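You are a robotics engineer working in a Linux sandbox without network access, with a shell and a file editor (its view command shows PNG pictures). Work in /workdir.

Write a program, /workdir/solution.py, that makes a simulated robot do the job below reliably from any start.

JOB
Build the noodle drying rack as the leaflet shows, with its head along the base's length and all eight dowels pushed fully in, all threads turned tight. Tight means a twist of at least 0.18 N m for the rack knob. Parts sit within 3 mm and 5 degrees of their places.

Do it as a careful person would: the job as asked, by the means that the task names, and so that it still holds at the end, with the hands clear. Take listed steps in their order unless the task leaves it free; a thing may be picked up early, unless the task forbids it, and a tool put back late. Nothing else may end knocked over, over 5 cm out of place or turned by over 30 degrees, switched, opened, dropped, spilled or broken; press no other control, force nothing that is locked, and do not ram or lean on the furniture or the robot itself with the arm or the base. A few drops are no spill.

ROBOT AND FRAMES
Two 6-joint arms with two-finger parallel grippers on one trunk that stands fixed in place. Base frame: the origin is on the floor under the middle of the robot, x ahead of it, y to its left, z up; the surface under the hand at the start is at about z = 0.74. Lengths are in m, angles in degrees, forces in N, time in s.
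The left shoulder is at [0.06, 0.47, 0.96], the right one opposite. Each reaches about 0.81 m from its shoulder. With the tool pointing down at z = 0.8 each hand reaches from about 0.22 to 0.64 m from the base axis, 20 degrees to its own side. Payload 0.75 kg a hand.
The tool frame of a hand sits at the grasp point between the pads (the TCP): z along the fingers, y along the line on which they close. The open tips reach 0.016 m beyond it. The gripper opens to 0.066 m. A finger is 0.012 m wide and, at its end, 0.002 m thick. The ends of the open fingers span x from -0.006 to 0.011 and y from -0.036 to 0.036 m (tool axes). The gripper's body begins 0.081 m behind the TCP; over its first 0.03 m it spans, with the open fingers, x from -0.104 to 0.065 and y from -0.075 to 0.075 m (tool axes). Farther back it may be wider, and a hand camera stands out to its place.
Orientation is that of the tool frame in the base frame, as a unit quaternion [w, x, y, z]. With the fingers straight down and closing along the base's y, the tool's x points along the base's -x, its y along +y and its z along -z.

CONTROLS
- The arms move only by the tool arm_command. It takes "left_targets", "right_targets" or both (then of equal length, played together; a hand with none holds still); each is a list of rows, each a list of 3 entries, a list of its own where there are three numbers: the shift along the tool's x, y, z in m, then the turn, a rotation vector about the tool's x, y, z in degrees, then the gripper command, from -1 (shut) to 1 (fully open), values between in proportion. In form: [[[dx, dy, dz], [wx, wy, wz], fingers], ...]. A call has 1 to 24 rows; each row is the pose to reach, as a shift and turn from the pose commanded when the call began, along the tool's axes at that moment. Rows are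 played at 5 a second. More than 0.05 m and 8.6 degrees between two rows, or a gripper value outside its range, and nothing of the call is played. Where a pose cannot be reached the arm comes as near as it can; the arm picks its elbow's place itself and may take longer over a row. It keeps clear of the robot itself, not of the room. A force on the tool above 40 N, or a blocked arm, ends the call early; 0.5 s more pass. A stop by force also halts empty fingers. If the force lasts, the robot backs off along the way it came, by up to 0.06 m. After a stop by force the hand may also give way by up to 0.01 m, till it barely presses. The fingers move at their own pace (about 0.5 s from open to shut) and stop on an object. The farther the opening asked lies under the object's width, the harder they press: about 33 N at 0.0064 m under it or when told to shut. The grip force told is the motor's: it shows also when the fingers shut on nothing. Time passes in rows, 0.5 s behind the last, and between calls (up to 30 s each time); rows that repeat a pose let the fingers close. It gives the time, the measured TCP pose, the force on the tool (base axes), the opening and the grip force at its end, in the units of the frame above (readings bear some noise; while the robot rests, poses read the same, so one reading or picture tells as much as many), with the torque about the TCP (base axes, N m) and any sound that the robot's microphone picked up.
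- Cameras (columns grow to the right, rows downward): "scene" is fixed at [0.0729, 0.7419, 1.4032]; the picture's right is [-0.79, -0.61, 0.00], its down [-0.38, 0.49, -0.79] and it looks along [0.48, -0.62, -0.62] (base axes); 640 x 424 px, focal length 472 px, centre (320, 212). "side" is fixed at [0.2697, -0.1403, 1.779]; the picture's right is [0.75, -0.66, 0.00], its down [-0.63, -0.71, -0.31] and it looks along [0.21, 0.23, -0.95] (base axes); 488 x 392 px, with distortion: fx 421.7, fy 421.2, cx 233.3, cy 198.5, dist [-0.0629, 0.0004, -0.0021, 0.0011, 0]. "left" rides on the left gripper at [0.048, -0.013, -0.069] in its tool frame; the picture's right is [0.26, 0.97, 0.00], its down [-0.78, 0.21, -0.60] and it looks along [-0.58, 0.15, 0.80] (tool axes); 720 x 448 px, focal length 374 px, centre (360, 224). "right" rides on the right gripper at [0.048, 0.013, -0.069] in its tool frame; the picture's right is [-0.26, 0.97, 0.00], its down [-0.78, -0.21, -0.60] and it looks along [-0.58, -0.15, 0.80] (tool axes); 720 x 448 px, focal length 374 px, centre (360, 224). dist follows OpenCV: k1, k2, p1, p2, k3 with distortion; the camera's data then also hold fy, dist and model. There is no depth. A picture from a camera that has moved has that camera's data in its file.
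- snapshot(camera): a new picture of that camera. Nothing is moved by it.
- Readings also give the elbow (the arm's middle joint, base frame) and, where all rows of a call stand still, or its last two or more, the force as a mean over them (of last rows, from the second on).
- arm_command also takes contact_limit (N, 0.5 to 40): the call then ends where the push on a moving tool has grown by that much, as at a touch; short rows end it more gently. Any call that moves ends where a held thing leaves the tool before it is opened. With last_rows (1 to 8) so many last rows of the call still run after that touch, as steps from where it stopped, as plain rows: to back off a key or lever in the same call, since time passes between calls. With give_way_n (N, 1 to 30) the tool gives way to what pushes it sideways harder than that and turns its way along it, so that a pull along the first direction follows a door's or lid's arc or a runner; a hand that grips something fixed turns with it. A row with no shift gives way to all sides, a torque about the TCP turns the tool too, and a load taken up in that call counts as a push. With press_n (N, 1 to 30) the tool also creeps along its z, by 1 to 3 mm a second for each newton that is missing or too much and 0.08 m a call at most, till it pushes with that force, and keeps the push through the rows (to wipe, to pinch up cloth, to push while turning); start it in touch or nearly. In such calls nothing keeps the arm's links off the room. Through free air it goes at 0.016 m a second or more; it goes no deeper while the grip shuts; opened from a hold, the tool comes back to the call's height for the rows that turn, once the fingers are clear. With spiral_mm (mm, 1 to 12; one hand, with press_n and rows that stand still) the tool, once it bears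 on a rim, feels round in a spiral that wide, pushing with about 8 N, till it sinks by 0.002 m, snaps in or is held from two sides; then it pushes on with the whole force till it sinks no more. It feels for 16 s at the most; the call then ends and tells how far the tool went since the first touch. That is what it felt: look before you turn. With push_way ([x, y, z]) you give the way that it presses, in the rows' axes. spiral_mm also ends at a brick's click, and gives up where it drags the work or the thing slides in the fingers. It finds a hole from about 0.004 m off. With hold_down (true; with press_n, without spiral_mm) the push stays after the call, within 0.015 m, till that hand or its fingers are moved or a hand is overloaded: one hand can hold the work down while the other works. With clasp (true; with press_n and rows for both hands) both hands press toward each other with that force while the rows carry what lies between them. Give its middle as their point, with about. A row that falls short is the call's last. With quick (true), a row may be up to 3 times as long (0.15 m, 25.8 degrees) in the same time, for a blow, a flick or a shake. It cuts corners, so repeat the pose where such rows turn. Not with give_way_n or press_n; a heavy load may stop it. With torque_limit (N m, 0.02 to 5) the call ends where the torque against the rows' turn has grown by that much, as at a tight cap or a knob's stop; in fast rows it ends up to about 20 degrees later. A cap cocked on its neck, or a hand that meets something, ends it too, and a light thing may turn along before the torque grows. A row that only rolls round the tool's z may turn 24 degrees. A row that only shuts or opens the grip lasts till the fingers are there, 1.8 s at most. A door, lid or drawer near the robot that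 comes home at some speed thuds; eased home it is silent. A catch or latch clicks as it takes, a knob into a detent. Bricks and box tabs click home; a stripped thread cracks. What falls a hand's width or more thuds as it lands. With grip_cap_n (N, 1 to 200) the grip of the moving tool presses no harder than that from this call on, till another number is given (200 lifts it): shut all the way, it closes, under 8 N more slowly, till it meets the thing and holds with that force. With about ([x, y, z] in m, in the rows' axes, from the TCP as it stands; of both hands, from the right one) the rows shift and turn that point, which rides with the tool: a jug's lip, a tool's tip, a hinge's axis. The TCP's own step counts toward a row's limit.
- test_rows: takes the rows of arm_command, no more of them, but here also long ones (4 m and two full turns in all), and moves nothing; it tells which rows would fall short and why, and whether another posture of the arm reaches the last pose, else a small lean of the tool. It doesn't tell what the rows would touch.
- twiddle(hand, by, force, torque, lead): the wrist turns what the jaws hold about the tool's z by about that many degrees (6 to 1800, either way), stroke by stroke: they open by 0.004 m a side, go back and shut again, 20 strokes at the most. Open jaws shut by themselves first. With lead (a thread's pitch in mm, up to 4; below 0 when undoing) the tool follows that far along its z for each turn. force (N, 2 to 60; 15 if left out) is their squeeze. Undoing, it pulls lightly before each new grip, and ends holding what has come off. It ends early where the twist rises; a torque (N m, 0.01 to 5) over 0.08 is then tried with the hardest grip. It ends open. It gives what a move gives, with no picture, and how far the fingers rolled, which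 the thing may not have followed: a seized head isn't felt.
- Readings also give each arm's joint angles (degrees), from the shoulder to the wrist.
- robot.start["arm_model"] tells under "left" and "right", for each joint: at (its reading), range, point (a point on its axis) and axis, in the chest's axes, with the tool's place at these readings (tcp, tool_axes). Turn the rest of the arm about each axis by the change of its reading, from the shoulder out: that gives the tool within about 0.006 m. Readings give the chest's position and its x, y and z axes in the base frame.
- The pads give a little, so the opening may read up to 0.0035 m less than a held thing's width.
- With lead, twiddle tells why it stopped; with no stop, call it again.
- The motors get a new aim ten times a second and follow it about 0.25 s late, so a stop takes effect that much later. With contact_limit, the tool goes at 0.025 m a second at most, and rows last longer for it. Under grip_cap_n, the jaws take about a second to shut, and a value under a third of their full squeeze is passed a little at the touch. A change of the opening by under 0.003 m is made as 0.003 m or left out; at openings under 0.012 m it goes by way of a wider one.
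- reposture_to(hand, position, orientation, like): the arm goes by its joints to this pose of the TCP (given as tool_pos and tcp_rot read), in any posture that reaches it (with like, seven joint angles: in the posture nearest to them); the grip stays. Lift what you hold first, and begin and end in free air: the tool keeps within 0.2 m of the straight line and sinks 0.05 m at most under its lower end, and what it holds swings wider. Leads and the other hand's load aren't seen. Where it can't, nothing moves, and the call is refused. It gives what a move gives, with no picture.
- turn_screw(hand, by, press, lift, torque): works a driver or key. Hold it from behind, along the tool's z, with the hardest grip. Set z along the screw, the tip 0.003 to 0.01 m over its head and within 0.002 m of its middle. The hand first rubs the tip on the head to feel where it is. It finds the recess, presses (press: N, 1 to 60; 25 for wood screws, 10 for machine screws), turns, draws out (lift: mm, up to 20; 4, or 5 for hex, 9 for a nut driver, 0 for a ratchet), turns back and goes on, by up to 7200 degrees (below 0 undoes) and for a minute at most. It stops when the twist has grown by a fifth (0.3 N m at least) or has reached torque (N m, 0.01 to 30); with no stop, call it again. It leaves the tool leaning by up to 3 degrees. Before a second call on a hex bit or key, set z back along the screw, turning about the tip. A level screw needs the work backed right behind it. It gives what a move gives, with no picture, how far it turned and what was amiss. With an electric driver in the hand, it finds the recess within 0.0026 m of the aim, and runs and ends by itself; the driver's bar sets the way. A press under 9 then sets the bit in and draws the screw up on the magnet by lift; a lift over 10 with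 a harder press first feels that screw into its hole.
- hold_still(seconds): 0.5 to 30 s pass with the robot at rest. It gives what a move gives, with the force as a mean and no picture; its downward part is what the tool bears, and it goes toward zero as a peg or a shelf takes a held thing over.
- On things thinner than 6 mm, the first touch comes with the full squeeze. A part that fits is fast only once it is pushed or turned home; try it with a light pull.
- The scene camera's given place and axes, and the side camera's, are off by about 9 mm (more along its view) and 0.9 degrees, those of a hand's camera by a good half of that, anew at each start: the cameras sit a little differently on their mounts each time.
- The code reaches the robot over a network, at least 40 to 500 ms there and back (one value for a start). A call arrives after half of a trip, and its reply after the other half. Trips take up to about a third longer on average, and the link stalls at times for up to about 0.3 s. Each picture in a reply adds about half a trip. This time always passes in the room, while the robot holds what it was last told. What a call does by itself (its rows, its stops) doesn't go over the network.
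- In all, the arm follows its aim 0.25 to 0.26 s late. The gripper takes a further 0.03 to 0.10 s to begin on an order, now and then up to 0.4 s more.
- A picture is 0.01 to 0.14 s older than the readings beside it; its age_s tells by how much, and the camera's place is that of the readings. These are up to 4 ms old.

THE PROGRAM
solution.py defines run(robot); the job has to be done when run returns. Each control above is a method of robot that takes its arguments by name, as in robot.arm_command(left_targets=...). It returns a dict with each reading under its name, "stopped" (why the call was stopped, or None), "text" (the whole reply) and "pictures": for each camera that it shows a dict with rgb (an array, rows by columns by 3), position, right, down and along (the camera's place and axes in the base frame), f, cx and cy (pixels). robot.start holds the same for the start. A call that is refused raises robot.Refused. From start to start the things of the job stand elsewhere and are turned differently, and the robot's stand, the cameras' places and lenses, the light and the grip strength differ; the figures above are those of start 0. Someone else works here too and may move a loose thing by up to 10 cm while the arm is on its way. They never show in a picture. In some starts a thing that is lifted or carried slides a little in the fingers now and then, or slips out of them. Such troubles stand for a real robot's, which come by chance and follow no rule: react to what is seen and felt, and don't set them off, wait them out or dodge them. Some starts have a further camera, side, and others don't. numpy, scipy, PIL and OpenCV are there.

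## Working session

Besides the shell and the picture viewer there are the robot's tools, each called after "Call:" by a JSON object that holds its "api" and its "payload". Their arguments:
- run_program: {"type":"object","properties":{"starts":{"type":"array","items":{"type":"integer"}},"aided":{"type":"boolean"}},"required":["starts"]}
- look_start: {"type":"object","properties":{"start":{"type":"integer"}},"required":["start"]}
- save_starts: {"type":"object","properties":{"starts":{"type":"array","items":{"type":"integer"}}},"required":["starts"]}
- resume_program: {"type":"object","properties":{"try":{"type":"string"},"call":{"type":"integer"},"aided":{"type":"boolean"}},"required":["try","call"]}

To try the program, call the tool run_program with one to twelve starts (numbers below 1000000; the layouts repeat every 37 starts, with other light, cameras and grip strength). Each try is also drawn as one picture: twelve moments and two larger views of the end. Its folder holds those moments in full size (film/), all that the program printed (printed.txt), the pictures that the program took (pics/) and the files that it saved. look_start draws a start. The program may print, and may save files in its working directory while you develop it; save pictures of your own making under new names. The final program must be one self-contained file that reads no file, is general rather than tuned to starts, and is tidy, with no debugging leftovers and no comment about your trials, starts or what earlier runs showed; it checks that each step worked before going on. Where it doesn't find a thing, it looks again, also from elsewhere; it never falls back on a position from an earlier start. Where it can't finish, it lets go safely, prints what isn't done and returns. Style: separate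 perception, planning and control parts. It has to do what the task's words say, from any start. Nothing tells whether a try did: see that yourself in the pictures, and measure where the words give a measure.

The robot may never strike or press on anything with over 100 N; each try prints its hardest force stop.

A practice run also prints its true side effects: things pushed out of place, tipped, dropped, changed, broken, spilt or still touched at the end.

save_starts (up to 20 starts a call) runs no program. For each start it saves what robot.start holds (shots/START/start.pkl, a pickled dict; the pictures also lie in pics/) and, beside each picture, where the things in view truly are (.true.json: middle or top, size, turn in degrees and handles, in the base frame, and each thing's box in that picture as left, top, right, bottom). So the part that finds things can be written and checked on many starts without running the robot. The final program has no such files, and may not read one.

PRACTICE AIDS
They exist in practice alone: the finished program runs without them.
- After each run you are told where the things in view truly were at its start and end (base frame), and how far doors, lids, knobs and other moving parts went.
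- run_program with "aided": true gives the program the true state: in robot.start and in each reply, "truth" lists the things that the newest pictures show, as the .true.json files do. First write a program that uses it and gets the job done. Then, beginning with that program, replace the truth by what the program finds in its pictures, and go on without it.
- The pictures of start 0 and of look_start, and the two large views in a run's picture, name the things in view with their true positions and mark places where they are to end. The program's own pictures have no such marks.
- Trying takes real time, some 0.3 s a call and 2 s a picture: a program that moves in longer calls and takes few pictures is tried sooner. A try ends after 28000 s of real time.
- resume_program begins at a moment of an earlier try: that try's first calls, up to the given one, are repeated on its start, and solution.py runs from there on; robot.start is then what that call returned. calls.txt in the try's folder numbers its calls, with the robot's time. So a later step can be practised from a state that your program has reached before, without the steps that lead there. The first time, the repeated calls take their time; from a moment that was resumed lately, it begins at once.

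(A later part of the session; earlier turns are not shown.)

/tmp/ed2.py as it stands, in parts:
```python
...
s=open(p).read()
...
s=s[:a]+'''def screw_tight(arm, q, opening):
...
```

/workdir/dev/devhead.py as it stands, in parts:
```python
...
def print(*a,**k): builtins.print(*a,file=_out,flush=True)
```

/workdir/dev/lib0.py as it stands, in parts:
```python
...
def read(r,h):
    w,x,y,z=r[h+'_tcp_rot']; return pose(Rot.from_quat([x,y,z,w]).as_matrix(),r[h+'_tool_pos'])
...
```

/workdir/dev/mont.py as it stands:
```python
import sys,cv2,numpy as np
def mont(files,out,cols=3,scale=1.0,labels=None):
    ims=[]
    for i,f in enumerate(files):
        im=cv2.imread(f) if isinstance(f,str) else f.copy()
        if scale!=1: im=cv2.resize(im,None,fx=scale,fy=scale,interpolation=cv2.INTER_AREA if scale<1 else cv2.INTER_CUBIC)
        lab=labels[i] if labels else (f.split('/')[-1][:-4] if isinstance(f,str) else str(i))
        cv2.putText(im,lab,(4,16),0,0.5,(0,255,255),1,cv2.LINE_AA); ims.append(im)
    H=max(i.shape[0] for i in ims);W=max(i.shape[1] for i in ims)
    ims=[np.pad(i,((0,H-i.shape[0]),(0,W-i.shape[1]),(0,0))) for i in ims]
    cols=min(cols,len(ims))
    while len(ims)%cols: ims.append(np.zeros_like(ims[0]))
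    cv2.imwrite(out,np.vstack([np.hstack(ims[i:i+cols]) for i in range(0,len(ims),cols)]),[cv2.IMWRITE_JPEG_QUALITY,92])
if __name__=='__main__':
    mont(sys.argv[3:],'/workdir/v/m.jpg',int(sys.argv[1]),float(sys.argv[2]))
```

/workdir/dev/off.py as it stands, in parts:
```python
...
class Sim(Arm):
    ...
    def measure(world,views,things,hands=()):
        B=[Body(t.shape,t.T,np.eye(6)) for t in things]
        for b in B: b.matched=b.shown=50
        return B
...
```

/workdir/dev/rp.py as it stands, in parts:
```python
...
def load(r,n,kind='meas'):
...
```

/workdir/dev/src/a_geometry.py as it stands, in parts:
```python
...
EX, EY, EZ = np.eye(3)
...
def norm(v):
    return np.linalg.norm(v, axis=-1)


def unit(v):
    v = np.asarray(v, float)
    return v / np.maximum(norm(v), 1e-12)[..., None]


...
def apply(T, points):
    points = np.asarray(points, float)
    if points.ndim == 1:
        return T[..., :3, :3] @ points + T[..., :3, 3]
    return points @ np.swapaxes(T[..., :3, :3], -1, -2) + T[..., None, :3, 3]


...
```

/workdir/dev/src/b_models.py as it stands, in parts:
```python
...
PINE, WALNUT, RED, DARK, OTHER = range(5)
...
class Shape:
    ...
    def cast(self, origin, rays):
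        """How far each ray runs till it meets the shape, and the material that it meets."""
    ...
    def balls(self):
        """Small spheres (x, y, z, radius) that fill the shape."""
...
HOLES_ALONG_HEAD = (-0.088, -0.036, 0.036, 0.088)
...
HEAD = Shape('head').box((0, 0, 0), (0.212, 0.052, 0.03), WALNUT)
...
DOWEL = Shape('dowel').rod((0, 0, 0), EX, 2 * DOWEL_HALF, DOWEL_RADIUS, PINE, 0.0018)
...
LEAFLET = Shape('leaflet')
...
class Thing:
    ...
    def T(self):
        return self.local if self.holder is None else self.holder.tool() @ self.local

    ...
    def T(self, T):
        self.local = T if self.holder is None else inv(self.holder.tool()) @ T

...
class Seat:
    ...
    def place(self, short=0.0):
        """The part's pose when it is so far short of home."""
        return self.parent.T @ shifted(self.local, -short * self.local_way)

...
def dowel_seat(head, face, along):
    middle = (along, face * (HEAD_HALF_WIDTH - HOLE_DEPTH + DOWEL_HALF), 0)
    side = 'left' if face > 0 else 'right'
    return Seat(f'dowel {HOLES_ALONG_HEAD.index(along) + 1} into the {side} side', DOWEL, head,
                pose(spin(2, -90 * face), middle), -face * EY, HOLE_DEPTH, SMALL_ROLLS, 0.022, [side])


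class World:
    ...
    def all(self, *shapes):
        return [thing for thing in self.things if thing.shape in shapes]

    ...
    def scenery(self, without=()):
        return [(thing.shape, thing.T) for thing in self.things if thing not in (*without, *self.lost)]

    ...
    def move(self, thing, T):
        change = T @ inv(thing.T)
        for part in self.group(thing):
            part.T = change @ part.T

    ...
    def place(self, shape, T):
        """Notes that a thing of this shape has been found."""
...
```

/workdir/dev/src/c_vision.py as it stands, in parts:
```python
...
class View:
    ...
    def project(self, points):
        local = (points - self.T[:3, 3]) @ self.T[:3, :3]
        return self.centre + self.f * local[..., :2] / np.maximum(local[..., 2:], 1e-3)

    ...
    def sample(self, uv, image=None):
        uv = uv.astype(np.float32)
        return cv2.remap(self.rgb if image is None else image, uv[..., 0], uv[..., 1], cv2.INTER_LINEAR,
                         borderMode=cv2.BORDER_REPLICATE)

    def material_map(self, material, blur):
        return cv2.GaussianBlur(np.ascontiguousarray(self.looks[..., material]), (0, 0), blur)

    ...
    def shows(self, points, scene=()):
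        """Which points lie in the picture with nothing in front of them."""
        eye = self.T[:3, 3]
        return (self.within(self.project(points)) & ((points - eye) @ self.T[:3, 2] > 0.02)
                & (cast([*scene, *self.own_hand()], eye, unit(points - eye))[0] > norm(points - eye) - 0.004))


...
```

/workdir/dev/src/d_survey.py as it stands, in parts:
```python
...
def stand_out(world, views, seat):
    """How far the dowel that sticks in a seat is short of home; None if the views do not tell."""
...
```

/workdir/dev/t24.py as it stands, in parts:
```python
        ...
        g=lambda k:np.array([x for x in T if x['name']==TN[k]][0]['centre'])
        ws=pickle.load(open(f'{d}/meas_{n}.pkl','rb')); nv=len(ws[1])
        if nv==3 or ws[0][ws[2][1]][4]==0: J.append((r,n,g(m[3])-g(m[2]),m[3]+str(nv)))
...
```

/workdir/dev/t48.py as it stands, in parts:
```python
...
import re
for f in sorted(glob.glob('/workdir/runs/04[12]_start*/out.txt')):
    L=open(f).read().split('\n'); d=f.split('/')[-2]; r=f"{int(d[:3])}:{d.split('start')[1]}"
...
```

```bash
cd /workdir/dev; for f in sub.py devhead.py e3.py rp.py t49.py t47.py t50.py t31.py; do echo "## $f"; cat $f; done; ls ../runs | tail -30; cp -r src old/src_043
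```

```text
## sub.py
def sub(p,*pairs):
    p='/workdir/dev/src/'+p; s=open(p).read()
    for a,b in zip(pairs[::2],pairs[1::2]):
        if isinstance(a,tuple):
            i=s.index(a[0]); j=s.index(a[1],i) if a[1] else len(s); s=s[:i]+b+s[j:]
        else:
            assert s.count(a)==1,(a,s.count(a)); s=s.replace(a,b)
    open(p,'w').write(s)
## devhead.py
# ---- development only
import pickle
np.set_printoptions(precision=2,suppress=True,linewidth=200)
LOG=[]
_call=Link.call
def _logged(self,name,**a):
    r=_call(self,name,**a)
    LOG.append((name,a,{k:v for k,v in r.items() if k!='pictures'}))
    odd=[l for l in r.get('text','').split('\n') if any(w in l.lower() for w in('sound','thud','crack','click','heard','slid','left the'))]
    if odd: print('   TEXT',len(LOG),odd)
    return r
Link.call=_logged
def truth(link,name):
    for _,_,r in LOG[::-1]+[(0,0,link.robot.start)]:
        if 'truth' in r:
            t=[x for x in r['truth'] if x['name']==name]
            if t: return t
def brief(r):
    keep=[l for l in r['text'].split('\n') if not any(l.startswith(k) for k in('t:','left_','right_','chest','left joints','right joints','truth'))]
    return f"t={r.get('t')} stopped={r['stopped']} "+' | '.join(keep)[:400]
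import builtins
_out=open('out.txt','w')
def say(*a): builtins.print(*a)
def print(*a,**k): builtins.print(*a,file=_out,flush=True)
## e3.py
import os,sys,time,traceback
CFG=eval(open('/workdir/dev/cfg.txt').read())
SH={x.name:x for x in World.COUNTS}; TN={'base':'rack base','post':'rack post','head':'rack head','knob':'rack knob'}
CALL0=[0]; MEAS=[]
def n(): return CALL0[0]+len(LOG)
def wstate(W):
    pickle.dump(W.front,open('front.pkl','wb'))
    return [(t.name,t.T,t.local,t.holder and t.holder.side,t in W.fitted and 1+W.fitted.index(t),t in W.lost) for t in W.things]
def tr(thing):
    r=LOG[-1][2].get('truth',[]) if LOG else []
    for _,_,r in LOG[::-1][:6]:
        c=[x for x in r.get('truth',[]) if x['name']==TN.get(thing.name,thing.name)]
        if c:
            x=min(c,key=lambda x:norm(np.array(x['centre'])-thing.T[:3,3]))
            if norm(np.array(x['centre'])-thing.T[:3,3])<.025: return np.array(x['centre'])
_view=Camera.view
def view(self):
    v=_view(self); v.n=n(); v.tag=f'{n():04d}_{self.arm.side}'
    pickle.dump((cv2.imencode('.png',np.clip(v.rgb,0,255).astype(np.uint8))[1],v.f,v.centre,v.motors,self.arm.gap(),self.arm.side),open(f'view_{v.n}.pkl','wb')); return v
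Camera.view=view
_measure=measure
def measure(world,views,things,hands=()):
    B=_measure(world,views,things,hands)
    pickle.dump((wstate(world),[(v.n,v.T) for v in views],[world.things.index(t) for t in things],[T for _,T in hands],{a.side:(a.offsets,a.mount,a.gap(),a.tool()) for a in world.arms}),open(f'meas_{n()}.pkl','wb'))
    out=[]
    for t,b in list(zip(things,B))[:2]:
        d=difference(b.T,t.T); out.append(f'{t.name} {b.matched}/{b.shown}x{sum(b.crosswise)}/{len(b.crosswise)} d={(d[:3]*1000).round(1)} {norm(d[3:]):.1f}deg')
    if len(things)==2 and tr(things[0]) is not None and tr(things[1]) is not None: out.append(f'relerr {(1000*(B[1].T[:3,3]-B[0].T[:3,3]-tr(things[1])+tr(things[0]))).round(1)}')
    print(f'   [{n()}] measure',*out); return B
_command=command
def command(aims,**o):
    try: _command(aims,**o)
    except Trouble as e: print(f'   [{n()}] STOP',e); raise
RND=np.random.default_rng(int(time.time()*1000)%100000+os.getpid()); DROP={}; DROPPED=[]
_command2=command
def command(aims,**o):
    arm=next(iter(aims))
    if DROP.get(arm) is not None and arm.opening==0 and arm.gap()<0.014:
        k=DROP[arm]
        if k<len(aims[arm])-3:
            DROP[arm]=None; A=aims[arm][:k+2]; rows=arm.rows(A)
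            for r in rows[k:]: r[2]=-0.3
            arm.link.call('arm_command',**{arm.side+'_targets':rows}); arm.aim=A[-1]; arm.send([arm.aim]*3); arm.anchor()
            r=arm.link.call('snapshot',camera='scene')
            print(f'   [{n()}] DROP at',arm.tool()[:3,3],[(x['centre'],x['yaw'],x['tilt']) for x in r.get('truth',[]) if x['name']=='dowel' and x['centre'][2]<.9])
            raise Stopped('dropped on purpose')
        DROP[arm]=k-max(len(aims[arm])-4,1)
    _command2(aims,**o)
_close=Job.close_on
def close_on(self,g):
    _close(self,g)
    if g.thing.shape is DOWEL and g.thing not in DROPPED and RND.random()<CFG.get('drop',0):
        DROPPED.append(g.thing); DROP[g.arm]=int(RND.integers(3,9) if RND.random()<.6 else RND.integers(9,16))
Job.close_on=close_on
_present=Job.watch
def watch(self,*a,**k):
    DROP.clear(); return _present(self,*a,**k)
Job.watch=watch
def wrapm(cls,name,fmt):
    f=getattr(cls,name)
    def g(*a,**k):
        n0=n(); r=f(*a,**k); print(f'   [{n0}-{n()}] {name}',fmt(r,*a)); return r
    setattr(cls,name,g)
wrapm(Job,'take',lambda r,j,g:f'{g.thing.name} {g.arm.side} cost {g.cost:.1f} gap {g.arm.gap()}')
wrapm(Job,'advance',lambda r,j,p,s,short,*k:f'want {short*1000:.0f} got {np.array(s.offset(p.T))*1000}')
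wrapm(Job,'inspect',lambda r,*a:r and np.array(r)*1000)
wrapm(Job,'set_aside',lambda r,j,t,*a:f'{t.name} {t.T[:3,3]}')
wrapm(Job,'slide',lambda r,j,t,g,w:f'{t.name} {g.arm.side} {w[-1,:2,3]} -> {t.T[:2,3]} {yaw_of(t.T):.0f}')
wrapm(Job,'present',lambda r,j,p,s,l:np.array(s.offset(p.T))*1000)
wrapm(Job,'check_dowel',lambda r,j,a,s:f'{r} {s.offset(s.part.T)[0]*1000:.1f}')
_fm=find_missing
def find_missing(world,views):
    pickle.dump((wstate(world),[(v.n,v.T) for v in views],[],[],{a.side:(a.offsets,a.mount,a.gap(),a.tool()) for a in world.arms}),open(f'find_{n()}.pkl','wb'))
    lost=list(world.lost); _fm(world,views); print(f'   [{n()}] find_missing: still',{s.name:world.missing(s) for s in world.COUNTS if world.missing(s)},[(t.name[:5],*t.T[:3,3].round(3).tolist(),round(float(yaw_of(t.T)))) for t in lost if t not in world.lost])
_drag=drag
def drag(arm,tools):
    _drag(arm,tools); r=arm.link.call('snapshot',camera='scene'); print('   drag end',arm.short_of(tools[-1])*1000,[(x['name'],x['centre'],x['yaw'],x['tilt']) for x in r.get('truth',[]) if x['name'] in('rack base','rack post')])
_wig=wiggle
def wiggle(arm,r):
    z=arm.tool()[2,3]; _wig(arm,r); print(f'      wiggle {r} sank {1000*(z-arm.tool()[2,3]):.1f}')
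_press=press_between
def press_between(a,b,way,*k):
    global command
    seq=[]; worst=np.zeros(3); c=command; T=[a.tool(),b.tool()]; R=np.array([way,np.cross(EZ,way),EZ])
    def cc(aims,**o):
        c(aims,**o)
        D=[R@difference(x.tool(),t)[:3]*1000 for x,t in zip((a,b),T)]; L=sys._getframe(1).f_locals; seq.append(f"{L['force']:.0f}:{D[0][0]-D[1][0]:.1f}"); worst[:]=np.maximum(worst,[norm(D[0][1:]),norm(D[1][1:]),abs(D[1][0])])
    command=cc
    try: _press(a,b,way,*k)
    finally: command=c
    print(f'   [{n()}] press {k[0]*1000:.1f} |',*seq,'| drift',worst.round(1))
_roll=Arm.roll
def roll(self,angle,*k,**o):
    try: _roll(self,angle,*k,**o)
    finally:
        if angle not in(-150,0) and abs(self.rolled()-140)>1: print(f'      roll {angle:.1f} at {self.rolled():.1f} gap {self.gap()} twist {self.twist():.2f}')
Arm.roll=roll
_gbj=Arm.go_by_joints
def gbj(self,aim):
    q0=self.motors(); t=self.link.readings['t']
    try: _gbj(self,aim)
    except Trouble as e: print('   JUMP refused',e); raise
    if np.abs(q0-aim).max()>4: print(f'   [{n()}] jump',q0.round(0),aim.round(0),'off',(self.motors()-aim).round(1),round(self.link.readings['t']-t,1))
Arm.go_by_joints=gbj
_cal=calibrate
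def calibrate(arms,S):
    r=_cal(arms,S); print('   calibrate',len(S),np.percentile(r,[50,90,100])); return r
def run(robot):
    first=0
    if CFG.get('resume') and robot.start['t']>0:
        st0,first,CALL0[0],arms,ws=pickle.load(open(CFG['resume'],'rb')); now=robot.start; robot.start={**now,**st0}
    else: st0={k:robot.start[k] for k in('arm_model','chest position')}
    J=Job(robot); W=J.world; A={a.side:a for a in J.arms}
    if first:
        for a,x in zip(J.arms,arms): a.offsets,a.mount,a.aim,a.trim,a.opening,J.cameras[a].casts,J.overviews[a]=x
        for name,T,local,h,fitted,lost in ws:
            t=Thing(SH[name],local); t.holder=A.get(h); W.things.append(t); W.fitted+=[t]*(fitted>0); t.k=fitted; W.lost+=[t]*lost
        W.fitted.sort(key=lambda t:t.k); d=os.path.dirname(CFG['resume'])
        W.front=pickle.load(open(d+'/front.pkl','rb')) if os.path.exists(d+'/front.pkl') else pickle.load(open('/workdir/dev/fronts.pkl','rb'))[int(d.split('start')[1])]
    if first>7:
        global plan_dowels
        _pd=plan_dowels; h=W.one(HEAD); side='left' if (inv(h.T)@[t for t in W.fitted if t.shape is DOWEL][0].T)[1,3]>0 else 'right'
        plan_dowels=lambda w,seats:(side not in seats[0].sides,None) if len(seats)==8 else _pd(w,seats)
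    steps=J.steps; t0=time.time()
    def logged():
        for i,(name,step) in enumerate(steps()):
            if i<first: continue
            pickle.dump((st0,i,n(),[(a.offsets,a.mount,a.aim,a.trim,a.opening,J.cameras[a].casts,J.overviews[a]) for a in J.arms],wstate(W)),open(f'state_{i}.pkl','wb'))
            if i>CFG.get('last',99): return
            print(f'== {i} {name} call {n()} t={J.arms[0].link.readings["t"]} real {time.time()-t0:.0f}')
            yield name,step
    J.steps=logged
    try: J.run()
    except Exception: print(traceback.format_exc()); say('CRASH')
    pickle.dump((st0,LOG),open('log.pkl','wb'))
    say(f'calls {n()} real {time.time()-t0:.0f}',*[l.strip()[:90]+' |' for l in open('out.txt') if l[0] not in ' ='][-8:])
## rp.py
# replay of saved measurements
from dv import *
SH={x.name:x for x in World.COUNTS}
def rundir(r):
    r,_,s=str(r).partition(':'); return glob.glob(f'/workdir/runs/{int(r):03d}_start'+(s or '*'))[0]
def front(d): return pickle.load(open(d+'/front.pkl','rb')) if glob.glob(d+'/front.pkl') else pickle.load(open('/workdir/dev/fronts.pkl','rb')).get(int(d.split('start')[1]))
class StillArm(Arm):
    def motors(s): return s.q
    def gap(s): return s.g
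def load(r,n,kind='meas'):
    d=rundir(r); ws,vs,idx,hands,arms=pickle.load(open(f'{d}/{kind}_{n}.pkl','rb'))
    st0=pickle.load(open(sorted(glob.glob(d+'/state_*.pkl'))[0],'rb'))[0]
    link=ReplayLink(st0); A={}
    for h in('left','right'):
        a=A[h]=StillArm(link,h); a.offsets,a.mount,a.g,T=arms[h]; a.q=a.kin.inverse(T)-a.offsets
    W=World(list(A.values())); W.front=front(d)
    for name,T,local,h,fitted,lost in ws:
        t=Thing(SH[name],local); t.holder=A.get(h); W.things.append(t); W.fitted+=[t]*(fitted>0); W.lost+=[t]*lost
    V=[]
    for k,T in vs:
        png,f,c,m,g,side=pickle.load(open(f'{d}/view_{k}.pkl','rb')); a=A[side]; q,g0=a.q,a.g; a.q,a.g=m,g
        v=View(a,dict(rgb=cv2.imdecode(png,1),f=f,cx=c[0]+.5,cy=c[1]+.5),np.zeros(3)); v.n=k; a.q,a.g=q,g0; V.append(v)
    things=[W.things[i] for i in idx]
    H=[h for a in W.arms for h in a.hand() if any(np.abs(h[1]-T).max()<1e-4 for T in hands)]
    return W,V,things,H
def crop(im,v,p,half=60,scale=1.5):
    c=((v.project(p)+.5)*scale).astype(int); h=int(half*scale); im=np.pad(im,((h,h),(h,h),(0,0)))
    c=np.clip(c,0,[im.shape[1]-2*h,im.shape[0]-2*h]); return im[c[1]:c[1]+2*h,c[0]:c[0]+2*h]
def gam(im,g=.6): return (255*(im/255.)**g).astype(np.uint8)
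def state(r,i):
    d=rundir(r); st0,_,n,arms,ws=pickle.load(open(f'{d}/state_{i}.pkl','rb')); link=ReplayLink(st0); A={}
    for h,x in zip(('left','right'),arms):
        a=A[h]=StillArm(link,h); a.offsets,a.mount,a.aim,a.trim,a.opening=x[:5]; a.q=a.aim; a.g=a.opening or .011
    W=World(list(A.values())); W.front=front(d)
    for name,T,local,h,fitted,lost in ws:
        t=Thing(SH[name],local); t.holder=A.get(h); W.things.append(t); W.fitted+=[t]*(fitted>0); W.lost+=[t]*lost
    return W
## t49.py
from rp import *
ims=[];L=[]
G=stand_out.__globals__; f0=G['fit']
for a in sys.argv[1:]:
    r,n=a.rsplit(':',1)
    W,V,th,H=load(r,n); head=W.one(HEAD); B=measure(W,V,th,H); W.move(head,B[0].T)
    D=[t for t in W.fitted if t.shape is DOWEL]
    side=V[0].arm.side; face=1 if side=='left' else -1
    seats=[dowel_seat(head,face,al) for al in HOLES_ALONG_HEAD]
    seat=[s for s in seats if any(norm(d.T[:3,3]-s.place()[:3,3])<.015 for d in D)][-1]; seat.part=min(D,key=lambda d:norm(d.T[:3,3]-seat.place()[:3,3]))
    got=[]
    def spy(*a,**k): r=f0(*a,**k); got.append(r); return r
    G['fit']=spy; s=stand_out(W,V,seat); G['fit']=f0
    print(a,s,[(b.matched,b.shown,sum(b.crosswise),len(b.crosswise),round(seat.offset(b.T)[0]*1000,1)) for b, in got])
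    b=max(got,key=agreement)
    ims.append(gam(draw(V[0],b,W.scenery([seat.part]),scale=1),.8)); L.append(a)
mont(ims,'/workdir/v/m.jpg',2,1,L)
## t47.py
from rp import *
import time
for n in (461,466,502,537,541):
    W,V,th,H=load('42:45',n,'find'); t0=time.time()
    lost=W.lost[0]; find_missing(W,V); print(n,len(V),W.lost==[],lost.T[:3,3].round(4),yaw_of(lost.T).round(1),lost.T[2,0].round(3),round(time.time()-t0,1))
    if not W.lost:
        seat=dowel_seat(W.one(HEAD),-1,-0.088)
        print([round(float(fetching_cost(W,d,seat)),1) for d in W.loose(DOWEL)])
## t50.py
from rp import *
for r,n in (('43:51',626),('43:51',635),('43:51',672),('43:50',633)):
    W,V,th,H=load(r,n,'find'); sc=W.scenery()
    print(r,n,len(V),[(t.name,t.T[:2,3].round(2)) for t in W.lost])
    for s,T in likely_poses(V,REST,sc,3,0.1):
        nearest=best_views(V,T,sc); F=[fit_lying(nearest,REST,T@k,sc) for k in MISTAKABLE[REST]]
        print('  ',round(float(s),2),T[:2,3].round(3),yaw_of(T).round(),[[(int(b.matched),int(b.shown)) for b in f] for f in F])
## t31.py
from rp import *
ims=[];L=[]
for a in sys.argv[1:]:
    r,n=a.rsplit(':',1)
    W,V,th,H=load(r,n); B=measure(W,V,th,H)
    for v in V:
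        ims.append(gam(draw(v,B,W.scenery(th)+H,scale=1),.8)); L.append(f'{a} {v.arm.side}')
    print(a,[(b.shape.name,b.matched,b.shown,sum(b.crosswise),len(b.crosswise)) for b in B])
mont(ims,'/workdir/v/m.jpg',2,1,L)
041_start3
041_start32
041_start33
041_start34
041_start35
041_start36
042_start0
042_start2
042_start26
042_start32
042_start33
042_start34
042_start37
042_start41
042_start42
042_start43
042_start44
042_start45
043_start0
043_start37
043_start38
043_start39
043_start40
043_start45
043_start46
043_start47
043_start48
043_start49
043_start50
043_start51
```

```bash
cd /workdir/dev; export OMP_NUM_THREADS=1; cat dv.py | head -40; cat > t51.py <<'EOF'
from rp import *
import re,os
from multiprocessing import Pool
G=stand_out.__globals__; f0=G['fit']
jobs=[]
for d in sorted(glob.glob('/workdir/runs/04[123]_start*')):
    r=d.split('/')[-1].replace('_start',':')
    if not os.path.exists(d+'/out.txt'): continue
    for m in re.finditer(r'\[(\d+)-(\d+)\] check_dowel (\w+) (\S+)',open(d+'/out.txt').read()):
        for n in range(int(m[1])+1,int(m[2])+1):
            if os.path.exists(f'{d}/meas_{n}.pkl'): jobs.append((r,n,m[3],m[4]))
def one(j):
    r,n=j[:2]
    W,V,th,H=load(r,n); head=W.one(HEAD); B=measure(W,V,th,H); W.move(head,B[0].T)
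    D=[t for t in W.fitted if t.shape is DOWEL]
    side=V[0].arm.side; face=1 if side=='left' else -1
    seats=[dowel_seat(head,face,al) for al in HOLES_ALONG_HEAD]
    seat=[s for s in seats if any(norm(d.T[:3,3]-s.place()[:3,3])<.015 for d in D)][-1]; seat.part=min(D,key=lambda d:norm(d.T[:3,3]-seat.place()[:3,3]))
    got=[]
    def spy(*a,**k): r=f0(*a,**k); got.append(r); return r
    G['fit']=spy; s=stand_out(W,V,seat); G['fit']=f0
    b,=max(got,key=agreement); v=V[0]
    ax=apply(b.T,DOWEL.balls()[:,:3]); sh=v.shows(ax,W.scenery([seat.part])); pine=v.sample(v.project(ax)[None],v.material_map(PINE,.5))[0]
    tip=apply(b.T,-0.085*EX); eye=v.T[:3,3]; back=np.isfinite(cast([(t.shape,t.T) for t in W.all(LEAFLET)],eye,unit(tip-eye)[None])[0][0])
    return (*j,s and round(s*1000,1),int(b.matched),int(b.shown),int(sum(b.crosswise)),len(b.crosswise),round(float(pine[sh].mean()),2),int(sh.sum()),bool(back))
R=Pool(2).map(one,jobs); pickle.dump(R,open('x51.pkl','wb'))
print(len(R))
for x in R:
    if x[4] is None or abs(x[4])>.8 or x[7]<.65*x[8] or x[7]<8 or x[9]<.5: print(x)
print('leaflet behind',sum(x[-1] for x in R))
print(np.percentile([x[4] for x in R if x[4] is not None],[0,1,5,50,95,99,100]))
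EOF
time python t51.py
```

```text
from dl import *
from mont import mont
class ReplayLink:
    def __init__(s,st): s.robot=FakeRobot(st); s.readings=st; s.pic=None
    def call(s,name,camera): return {'pictures':{camera:s.pic}}
def load022(s):
    LOG,pics,moves,st=pickle.load(open(f'/workdir/runs/022_start{s}/log.pkl','rb'))
    link=ReplayLink(st); A={h:Arm(link,h) for h in('left','right')}; C={c:Camera(A[c]) for c in A}; V=[]
    for tag,c,p,r in pics:
        if c not in A: continue
        link.pic=p; link.readings=r; v=C[c].view(); v.tag=tag; v.name=c; V.append(v)
    return A,V,C
def true_things(s):
    D=things(s); out=[]
    for n,sh,off in(('rack base',BASE,90),('rack post',POST,180),('rack head',HEAD,90),('rack knob',KNOB,0),('dowel',DOWEL,0),('dowel rest',REST,0),('leaflet',LEAFLET,90)):
        for t in D.get(n,[]):
            T=level(*t['centre'],t['yaw']+off)
            if sh is LEAFLET: T=T@pose(p=(-.096,0,-.133))
            out.append(Thing(sh,T))
    return out
def draw(view,bodies,scenery=(),scale=1.5,reach=3):
    im=cv2.resize(np.clip(view.rgb,0,255).astype(np.uint8)[:,:,::-1],None,fx=scale,fy=scale,interpolation=cv2.INTER_CUBIC)
    scene=[(b.shape,b.T) for b in bodies]+list(scenery)
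    for b in bodies:
        P,N,mode,*k=visible_edges(view,b.shape,b.T,scene)
        if not len(P): continue
        uv=view.project(P); off,sure=find_edges(view,uv,N,mode,*k,reach)
        for p,o,su,m in zip(uv,off,sure,mode):
            c=(255,0,0) if su<.23 else (0,0,255) if abs(o)>1.5 else [(0,255,0),(0,255,255),(255,255,0)][m]
            cv2.circle(im,tuple(((p+0.5)*scale*16-8).astype(int)),18,c,-1,cv2.LINE_AA,4)
    return im

def measured(W,V,th,H):
    """measure, leaving the views where the best fit put them"""
    g=measure.__globals__; f=g['fit']; keep={}
    class Spy(Body):
        made=[]
        def __init__(s,shape,*a): Body0.__init__(s,shape,*a); Spy.made.append(s)
    def spy(views,bodies,*a,**k):
        Spy.made=[]; g['Body']=Spy
243
('041:0', 484, 'False', '12.2', np.float64(12.2), 73, 87, 4, 12, 0.74, 8, True)
('041:19', 449, 'True', '0.0', np.float64(0.0), 80, 80, 12, 12, 0.49, 8, False)
('041:19', 602, 'True', '0.0', np.float64(-0.9), 40, 49, 11, 12, 0.61, 8, False)
('041:19', 646, 'True', '0.0', np.float64(-0.3), 68, 71, 5, 5, 0.43, 8, False)
('041:23', 484, 'True', '0.0', np.float64(-1.5), 45, 47, 11, 12, 0.49, 8, False)
('041:23', 600, 'True', '0.0', np.float64(-1.2), 80, 80, 12, 12, 0.63, 8, False)
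('041:24', 490, 'True', '0.0', np.float64(-1.7), 38, 38, 12, 12, 0.61, 8, False)
('041:24', 576, 'True', '0.0', np.float64(-1.5), 79, 80, 12, 12, 0.54, 8, False)
('041:3', 392, 'True', '0.2', np.float64(0.2), 69, 79, 4, 11, 0.95, 8, False)
('041:3', 520, 'True', '0.0', np.float64(-1.5), 47, 47, 12, 12, 0.75, 8, False)
('041:3', 602, 'True', '0.0', np.float64(-0.0), 67, 67, 12, 12, 0.45, 8, False)
('041:32', 329, 'True', '0.2', np.float64(0.2), 29, 42, 11, 11, 0.34, 8, False)
('041:34', 509, 'True', '0.2', np.float64(0.2), 79, 79, 11, 11, 0.34, 8, False)
('041:34', 553, 'True', '0.0', np.float64(-2.0), 44, 45, 11, 12, 0.43, 8, False)
('041:35', 531, 'True', '0.0', np.float64(-1.0), 49, 49, 12, 12, 0.58, 8, False)
('041:35', 616, 'True', '0.0', np.float64(-1.0), 71, 72, 6, 7, 0.69, 8, False)
('041:35', 654, 'True', '0.1', np.float64(0.1), 36, 36, 7, 7, 0.86, 8, False)
('041:36', 339, 'True', '0.0', np.float64(-1.0), 44, 44, 10, 10, 0.61, 8, False)
('041:36', 381, 'True', '0.0', np.float64(-1.3), 41, 43, 6, 7, 0.67, 8, False)
('041:36', 461, 'False', '2.7', np.float64(2.7), 79, 79, 9, 9, 0.65, 8, False)
('041:36', 529, 'True', '0.0', np.float64(-0.3), 43, 43, 12, 12, 0.4, 8, False)
('041:36', 567, 'True', '0.0', np.float64(-0.6), 48, 81, 3, 13, 0.89, 8, False)
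('041:36', 611, 'True', '0.0', np.float64(-0.2), 67, 80, 10, 12, 0.48, 8, False)
('042:2', 547, 'True', '0.0', np.float64(-1.9), 48, 48, 12, 12, 0.81, 8, False)
('042:2', 589, 'True', '0.0', np.float64(-0.1), 71, 73, 5, 6, 0.65, 8, False)
('042:26', 383, 'True', '0.0', np.float64(-1.0), 48, 48, 12, 12, 0.68, 8, False)
('042:32', 335, 'True', '0.2', np.float64(0.2), 42, 43, 12, 12, 0.28, 8, False)
('042:32', 393, 'True', '1.0', np.float64(1.0), 51, 54, 11, 11, 0.85, 8, False)
('042:33', 551, 'True', '0.0', np.float64(-1.7), 67, 78, 10, 12, 0.77, 8, False)
('042:34', 375, 'True', '0.0', np.float64(-1.0), 48, 48, 12, 12, 0.7, 8, False)
('042:41', 402, 'True', '0.0', np.float64(-0.9), 47, 47, 12, 12, 0.82, 8, False)
('042:42', 543, 'True', '0.0', np.float64(-1.5), 40, 41, 12, 12, 0.57, 8, False)
('042:42', 644, 'True', '0.0', np.float64(-1.5), 72, 80, 10, 12, 0.57, 8, False)
('042:44', 537, 'True', '0.0', np.float64(-1.7), 41, 45, 12, 12, 0.64, 8, False)
('043:0', 490, 'True', '0.0', None, 16, 54, 0, 11, 0.56, 8, False)
('043:0', 492, 'True', '0.0', None, 13, 52, 0, 11, 0.58, 8, False)
('043:0', 585, 'False', '4.2', np.float64(4.9), 73, 82, 10, 12, 0.69, 8, True)
('043:0', 587, 'False', '4.2', np.float64(4.2), 74, 82, 10, 12, 0.66, 8, True)
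('043:37', 545, 'False', '9.7', np.float64(9.5), 76, 86, 11, 13, 0.71, 8, True)
('043:37', 547, 'False', '9.7', np.float64(9.7), 72, 86, 10, 13, 0.72, 8, True)
('043:37', 610, 'False', '9.1', np.float64(9.6), 77, 86, 11, 13, 0.68, 8, True)
('043:37', 612, 'False', '9.1', np.float64(9.1), 75, 85, 11, 13, 0.7, 8, True)
('043:37', 642, 'False', '8.6', np.float64(8.9), 79, 83, 11, 11, 0.7, 8, True)
('043:37', 644, 'False', '8.6', np.float64(8.7), 79, 83, 10, 11, 0.7, 8, True)
('043:37', 728, 'False', '9.0', np.float64(10.0), 68, 86, 11, 12, 0.69, 8, True)
('043:37', 730, 'False', '9.0', np.float64(9.0), 67, 85, 11, 13, 0.71, 8, True)
('043:37', 785, 'False', '7.5', np.float64(8.5), 61, 83, 11, 11, 0.74, 8, True)
('043:37', 787, 'False', '7.5', np.float64(7.5), 61, 83, 11, 11, 0.75, 8, True)
('043:39', 491, 'True', '0.0', np.float64(-0.4), 42, 43, 11, 12, 0.47, 8, False)
('043:39', 538, 'True', '0.0', np.float64(-0.0), 31, 32, 5, 5, 0.48, 8, False)
('043:40', 416, 'True', '0.1', np.float64(0.1), 62, 78, 6, 11, 0.9, 8, False)
('043:46', 401, 'True', '0.0', np.float64(-0.0), 35, 35, 7, 7, 0.64, 8, False)
('043:46', 447, 'True', '0.0', np.float64(-0.2), 80, 80, 12, 12, 0.49, 8, False)
('043:46', 546, 'True', '0.0', np.float64(-1.7), 42, 42, 12, 12, 0.44, 8, False)
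('043:47', 533, 'True', '0.0', np.float64(-0.5), 46, 47, 12, 12, 0.39, 8, False)
('043:49', 573, 'True', '0.0', np.float64(-0.3), 56, 59, 6, 7, 0.78, 6, False)
('043:50', 505, 'True', '0.0', np.float64(-0.6), 31, 35, 6, 7, 0.58, 8, False)
('043:51', 349, 'True', '0.0', np.float64(-0.9), 45, 46, 12, 12, 0.91, 8, False)
('043:51', 507, 'True', '0.0', np.float64(-1.8), 43, 43, 12, 12, 0.44, 8, False)
leaflet behind 19
[-2.   -1.76 -1.3  -0.1   4.2   9.66 12.2 ]
real	1m10.635s
user	2m10.149s
sys	0m3.017s
```

```bash
cd /workdir/dev; export OMP_NUM_THREADS=1; python - <<'EOF'
import pickle
R=pickle.load(open('x51.pkl','rb'))
for x in R:
    if x[0]=='043:0' or x[-1] and x[0]!='043:37': print(x)
EOF
grep -n "check_dowel\|^==\|^[a-z]" ../runs/043_start0/out.txt | sed -n 8,60p; python t49.py 43:0:494 43:0:585 41:0:484 41:36:567
```

```text
('041:0', 484, 'False', '12.2', np.float64(12.2), 73, 87, 4, 12, 0.74, 8, True)
('041:0', 644, 'True', '0.0', np.float64(-0.2), 67, 79, 10, 11, 0.63, 8, True)
('042:32', 472, 'True', '0.5', np.float64(0.5), 65, 75, 12, 12, 0.85, 8, True)
('042:45', 443, 'True', '0.0', np.float64(-0.3), 72, 75, 10, 12, 0.64, 8, True)
('043:0', 397, 'True', '0.0', np.float64(-0.4), 44, 44, 12, 12, 0.86, 8, False)
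('043:0', 490, 'True', '0.0', None, 16, 54, 0, 11, 0.56, 8, False)
('043:0', 492, 'True', '0.0', None, 13, 52, 0, 11, 0.58, 8, False)
('043:0', 547, 'True', '0.0', np.float64(-0.2), 73, 73, 12, 12, 0.8, 8, False)
('043:0', 585, 'False', '4.2', np.float64(4.9), 73, 82, 10, 12, 0.69, 8, True)
('043:0', 587, 'False', '4.2', np.float64(4.2), 74, 82, 10, 12, 0.66, 8, True)
('043:0', 616, 'True', '0.1', np.float64(0.1), 74, 76, 11, 11, 0.69, 8, True)
('043:0', 660, 'True', '0.0', np.float64(0.0), 40, 46, 10, 12, 0.76, 8, False)
('043:0', 726, 'True', '0.0', np.float64(-0.2), 41, 41, 12, 12, 0.83, 8, False)
('043:0', 793, 'True', '0.0', np.float64(-0.0), 74, 76, 12, 12, 0.53, 8, False)
('043:0', 834, 'True', '0.0', np.float64(0.0), 41, 41, 12, 12, 0.74, 8, False)
('043:45', 481, 'True', '0.3', np.float64(0.3), 76, 76, 13, 13, 0.66, 8, True)
('043:49', 700, 'True', '0.0', np.float64(-0.3), 78, 80, 12, 12, 0.77, 8, True)
77:== 7 dowel 1 into the left side call 336 t=753.0 real 797
83:dowel 1 into the left side: dropped on purpose
95:   [394-397] check_dowel True 0.0
96:== 8 dowel 2 into the left side call 397 t=878.3 real 926
102:dowel 2 into the left side: dropped on purpose
107:dowel 2 into the left side: the dowel seems to have been moved
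119:   [487-492] check_dowel True 0.0
120:== 9 dowel 3 into the left side call 492 t=1072.3 real 1124
136:   [544-547] check_dowel True 0.0
137:== 10 dowel 4 into the left side call 547 t=1174.9 real 1224
149:   [582-587] check_dowel False 4.2
153:   [612-616] check_dowel True 0.1
154:== 11 dowel 1 into the right side call 616 t=1307.6 real 1361
165:   [657-660] check_dowel True 0.0
166:== 12 dowel 2 into the right side call 660 t=1393.4 real 1452
172:dowel 2 into the right side: dropped on purpose
185:   [723-726] check_dowel True 0.0
186:== 13 dowel 3 into the right side call 726 t=1527.0 real 1587
191:dowel 3 into the right side: dropped on purpose
204:   [789-793] check_dowel True 0.0
205:== 14 dowel 4 into the right side call 793 t=1667.5 real 1698
216:   [830-834] check_dowel True 0.0
217:== 15 the hands clear call 834 t=1749.9 real 1775
43:0:494 None [(np.int64(0), np.int64(17), 0, 0, np.float64(0.0)), (np.int64(0), np.int64(17), 0, 0, np.float64(0.0))]
43:0:585 0.004935894573898749 [(np.int64(73), np.int64(82), np.int64(10), 12, np.float64(4.9)), (np.int64(73), np.int64(82), np.int64(10), 12, np.float64(4.9))]
41:0:484 0.012185094325779746 [(np.int64(65), np.int64(80), np.int64(4), 12, np.float64(-1.4)), (np.int64(73), np.int64(87), np.int64(4), 12, np.float64(12.2))]
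41:36:567 -0.0006033277212571132 [(np.int64(48), np.int64(81), np.int64(3), 13, np.float64(-0.6)), (np.int64(48), np.int64(81), np.int64(3), 13, np.float64(-0.6))]
```

View /workdir/v/m.jpg

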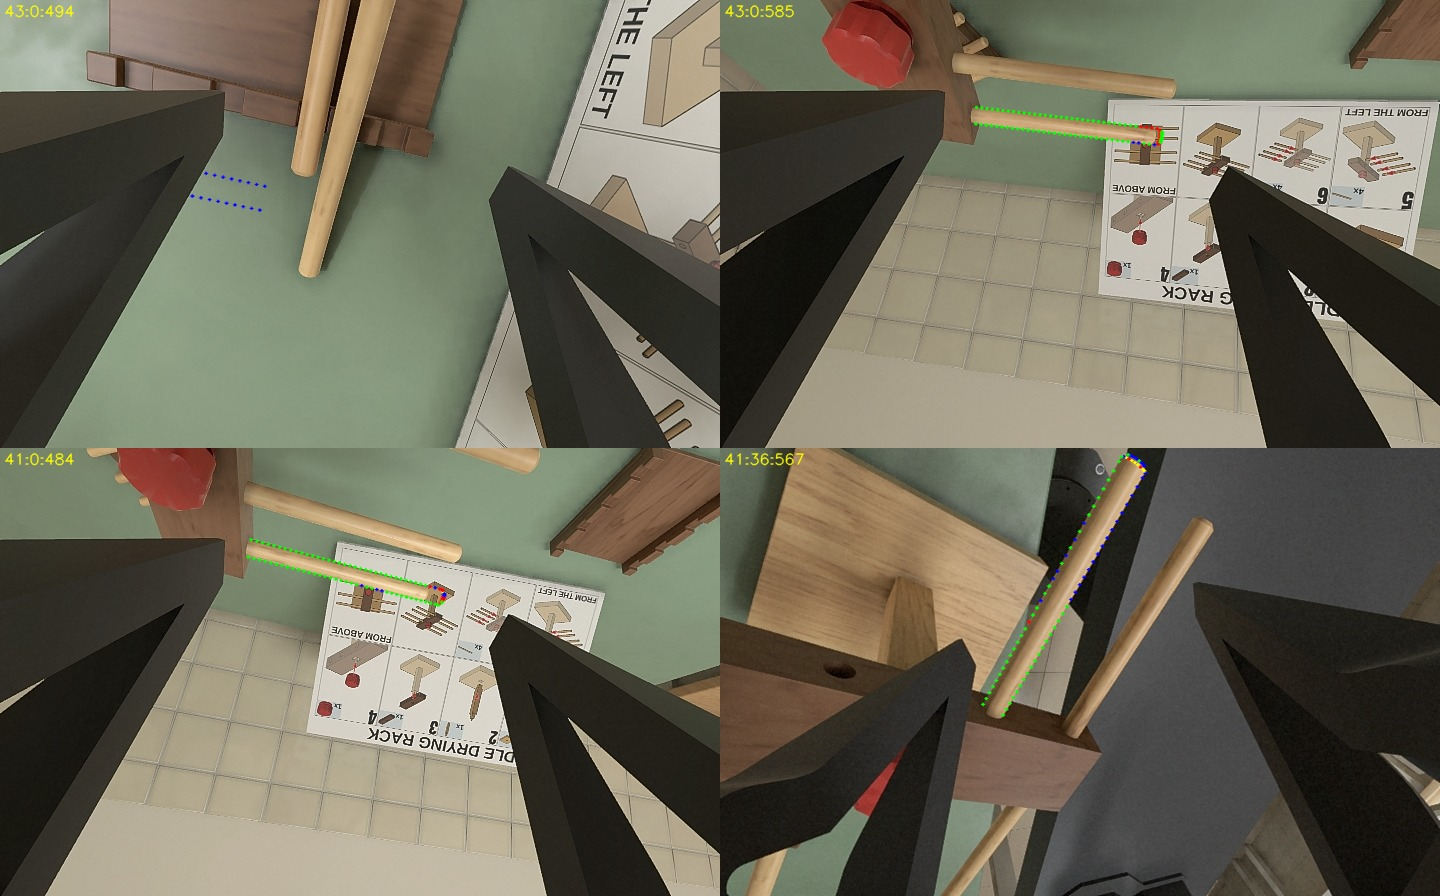

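```bash
cd /workdir/dev; export OMP_NUM_THREADS=1; sed -n 108,119p ../runs/043_start0/out.txt | cut -c1-220; python t49.py 43:0:490 43:0:492 41:3:392 43:40:416
```

```text
   [449] find_missing: still {} [('dowel', 0.46, 0.35, 0.764, 93), ('dowel', 0.517, 0.348, 0.751, 93), ('dowel', 0.553, 0.286, 0.767, 91), ('dowel', 0.536, 0.349, 0.764, 93)]
   [452] measure dowel 56/65x3/11 d=[ 0.1 -2.   1.8] 0.1deg dowel rest 56/59x17/20 d=[0.1 0.6 0.4] 0.3deg
   [449-461] take dowel left cost 0.1 gap 0.0108
   [465] measure head 134/135x38/38 d=[-0.7 -4.5  0.7] 1.3deg dowel 49/68x2/14 d=[-0.5 -0.1  1.1] 6.8deg
   [461-465] present [51.99  5.28]
   [467] measure head 120/142x54/57 d=[ 0.1  0.7 -0.3] 0.3deg
   [475-476] advance want 18 got [17.51  0.63]
   [484] press 16.8 | 3:3.6 3:6.9 3:10.3 3:14.6 3:18.5 3:22.2 3:25.4 3:26.5 | drift [2.4 1.4 1. ]
   TEXT 485 ['heard: thud']
   [490] measure head 150/172x82/100 d=[ 0.4  4.3 -0.5] 0.3deg
   [492] measure head 155/164x88/96 d=[-0.2  0.2 -0.1] 0.1deg
   [487-492] check_dowel True 0.0
43:0:490 None [(np.int64(16), np.int64(54), np.int64(0), 11, np.float64(-0.9)), (np.int64(16), np.int64(54), np.int64(0), 11, np.float64(-0.9))]
43:0:492 None [(np.int64(2), np.int64(37), np.int64(0), 11, np.float64(0.0)), (np.int64(13), np.int64(52), np.int64(0), 11, np.float64(-1.7))]
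41:3:392 0.00017016881364782268 [(np.int64(69), np.int64(79), np.int64(4), 11, np.float64(0.2)), (np.int64(69), np.int64(79), np.int64(4), 11, np.float64(0.2))]
43:40:416 9.82939860873628e-05 [(np.int64(62), np.int64(78), np.int64(6), 11, np.float64(0.1)), (np.int64(62), np.int64(78), np.int64(6), 11, np.float64(0.1))]
```

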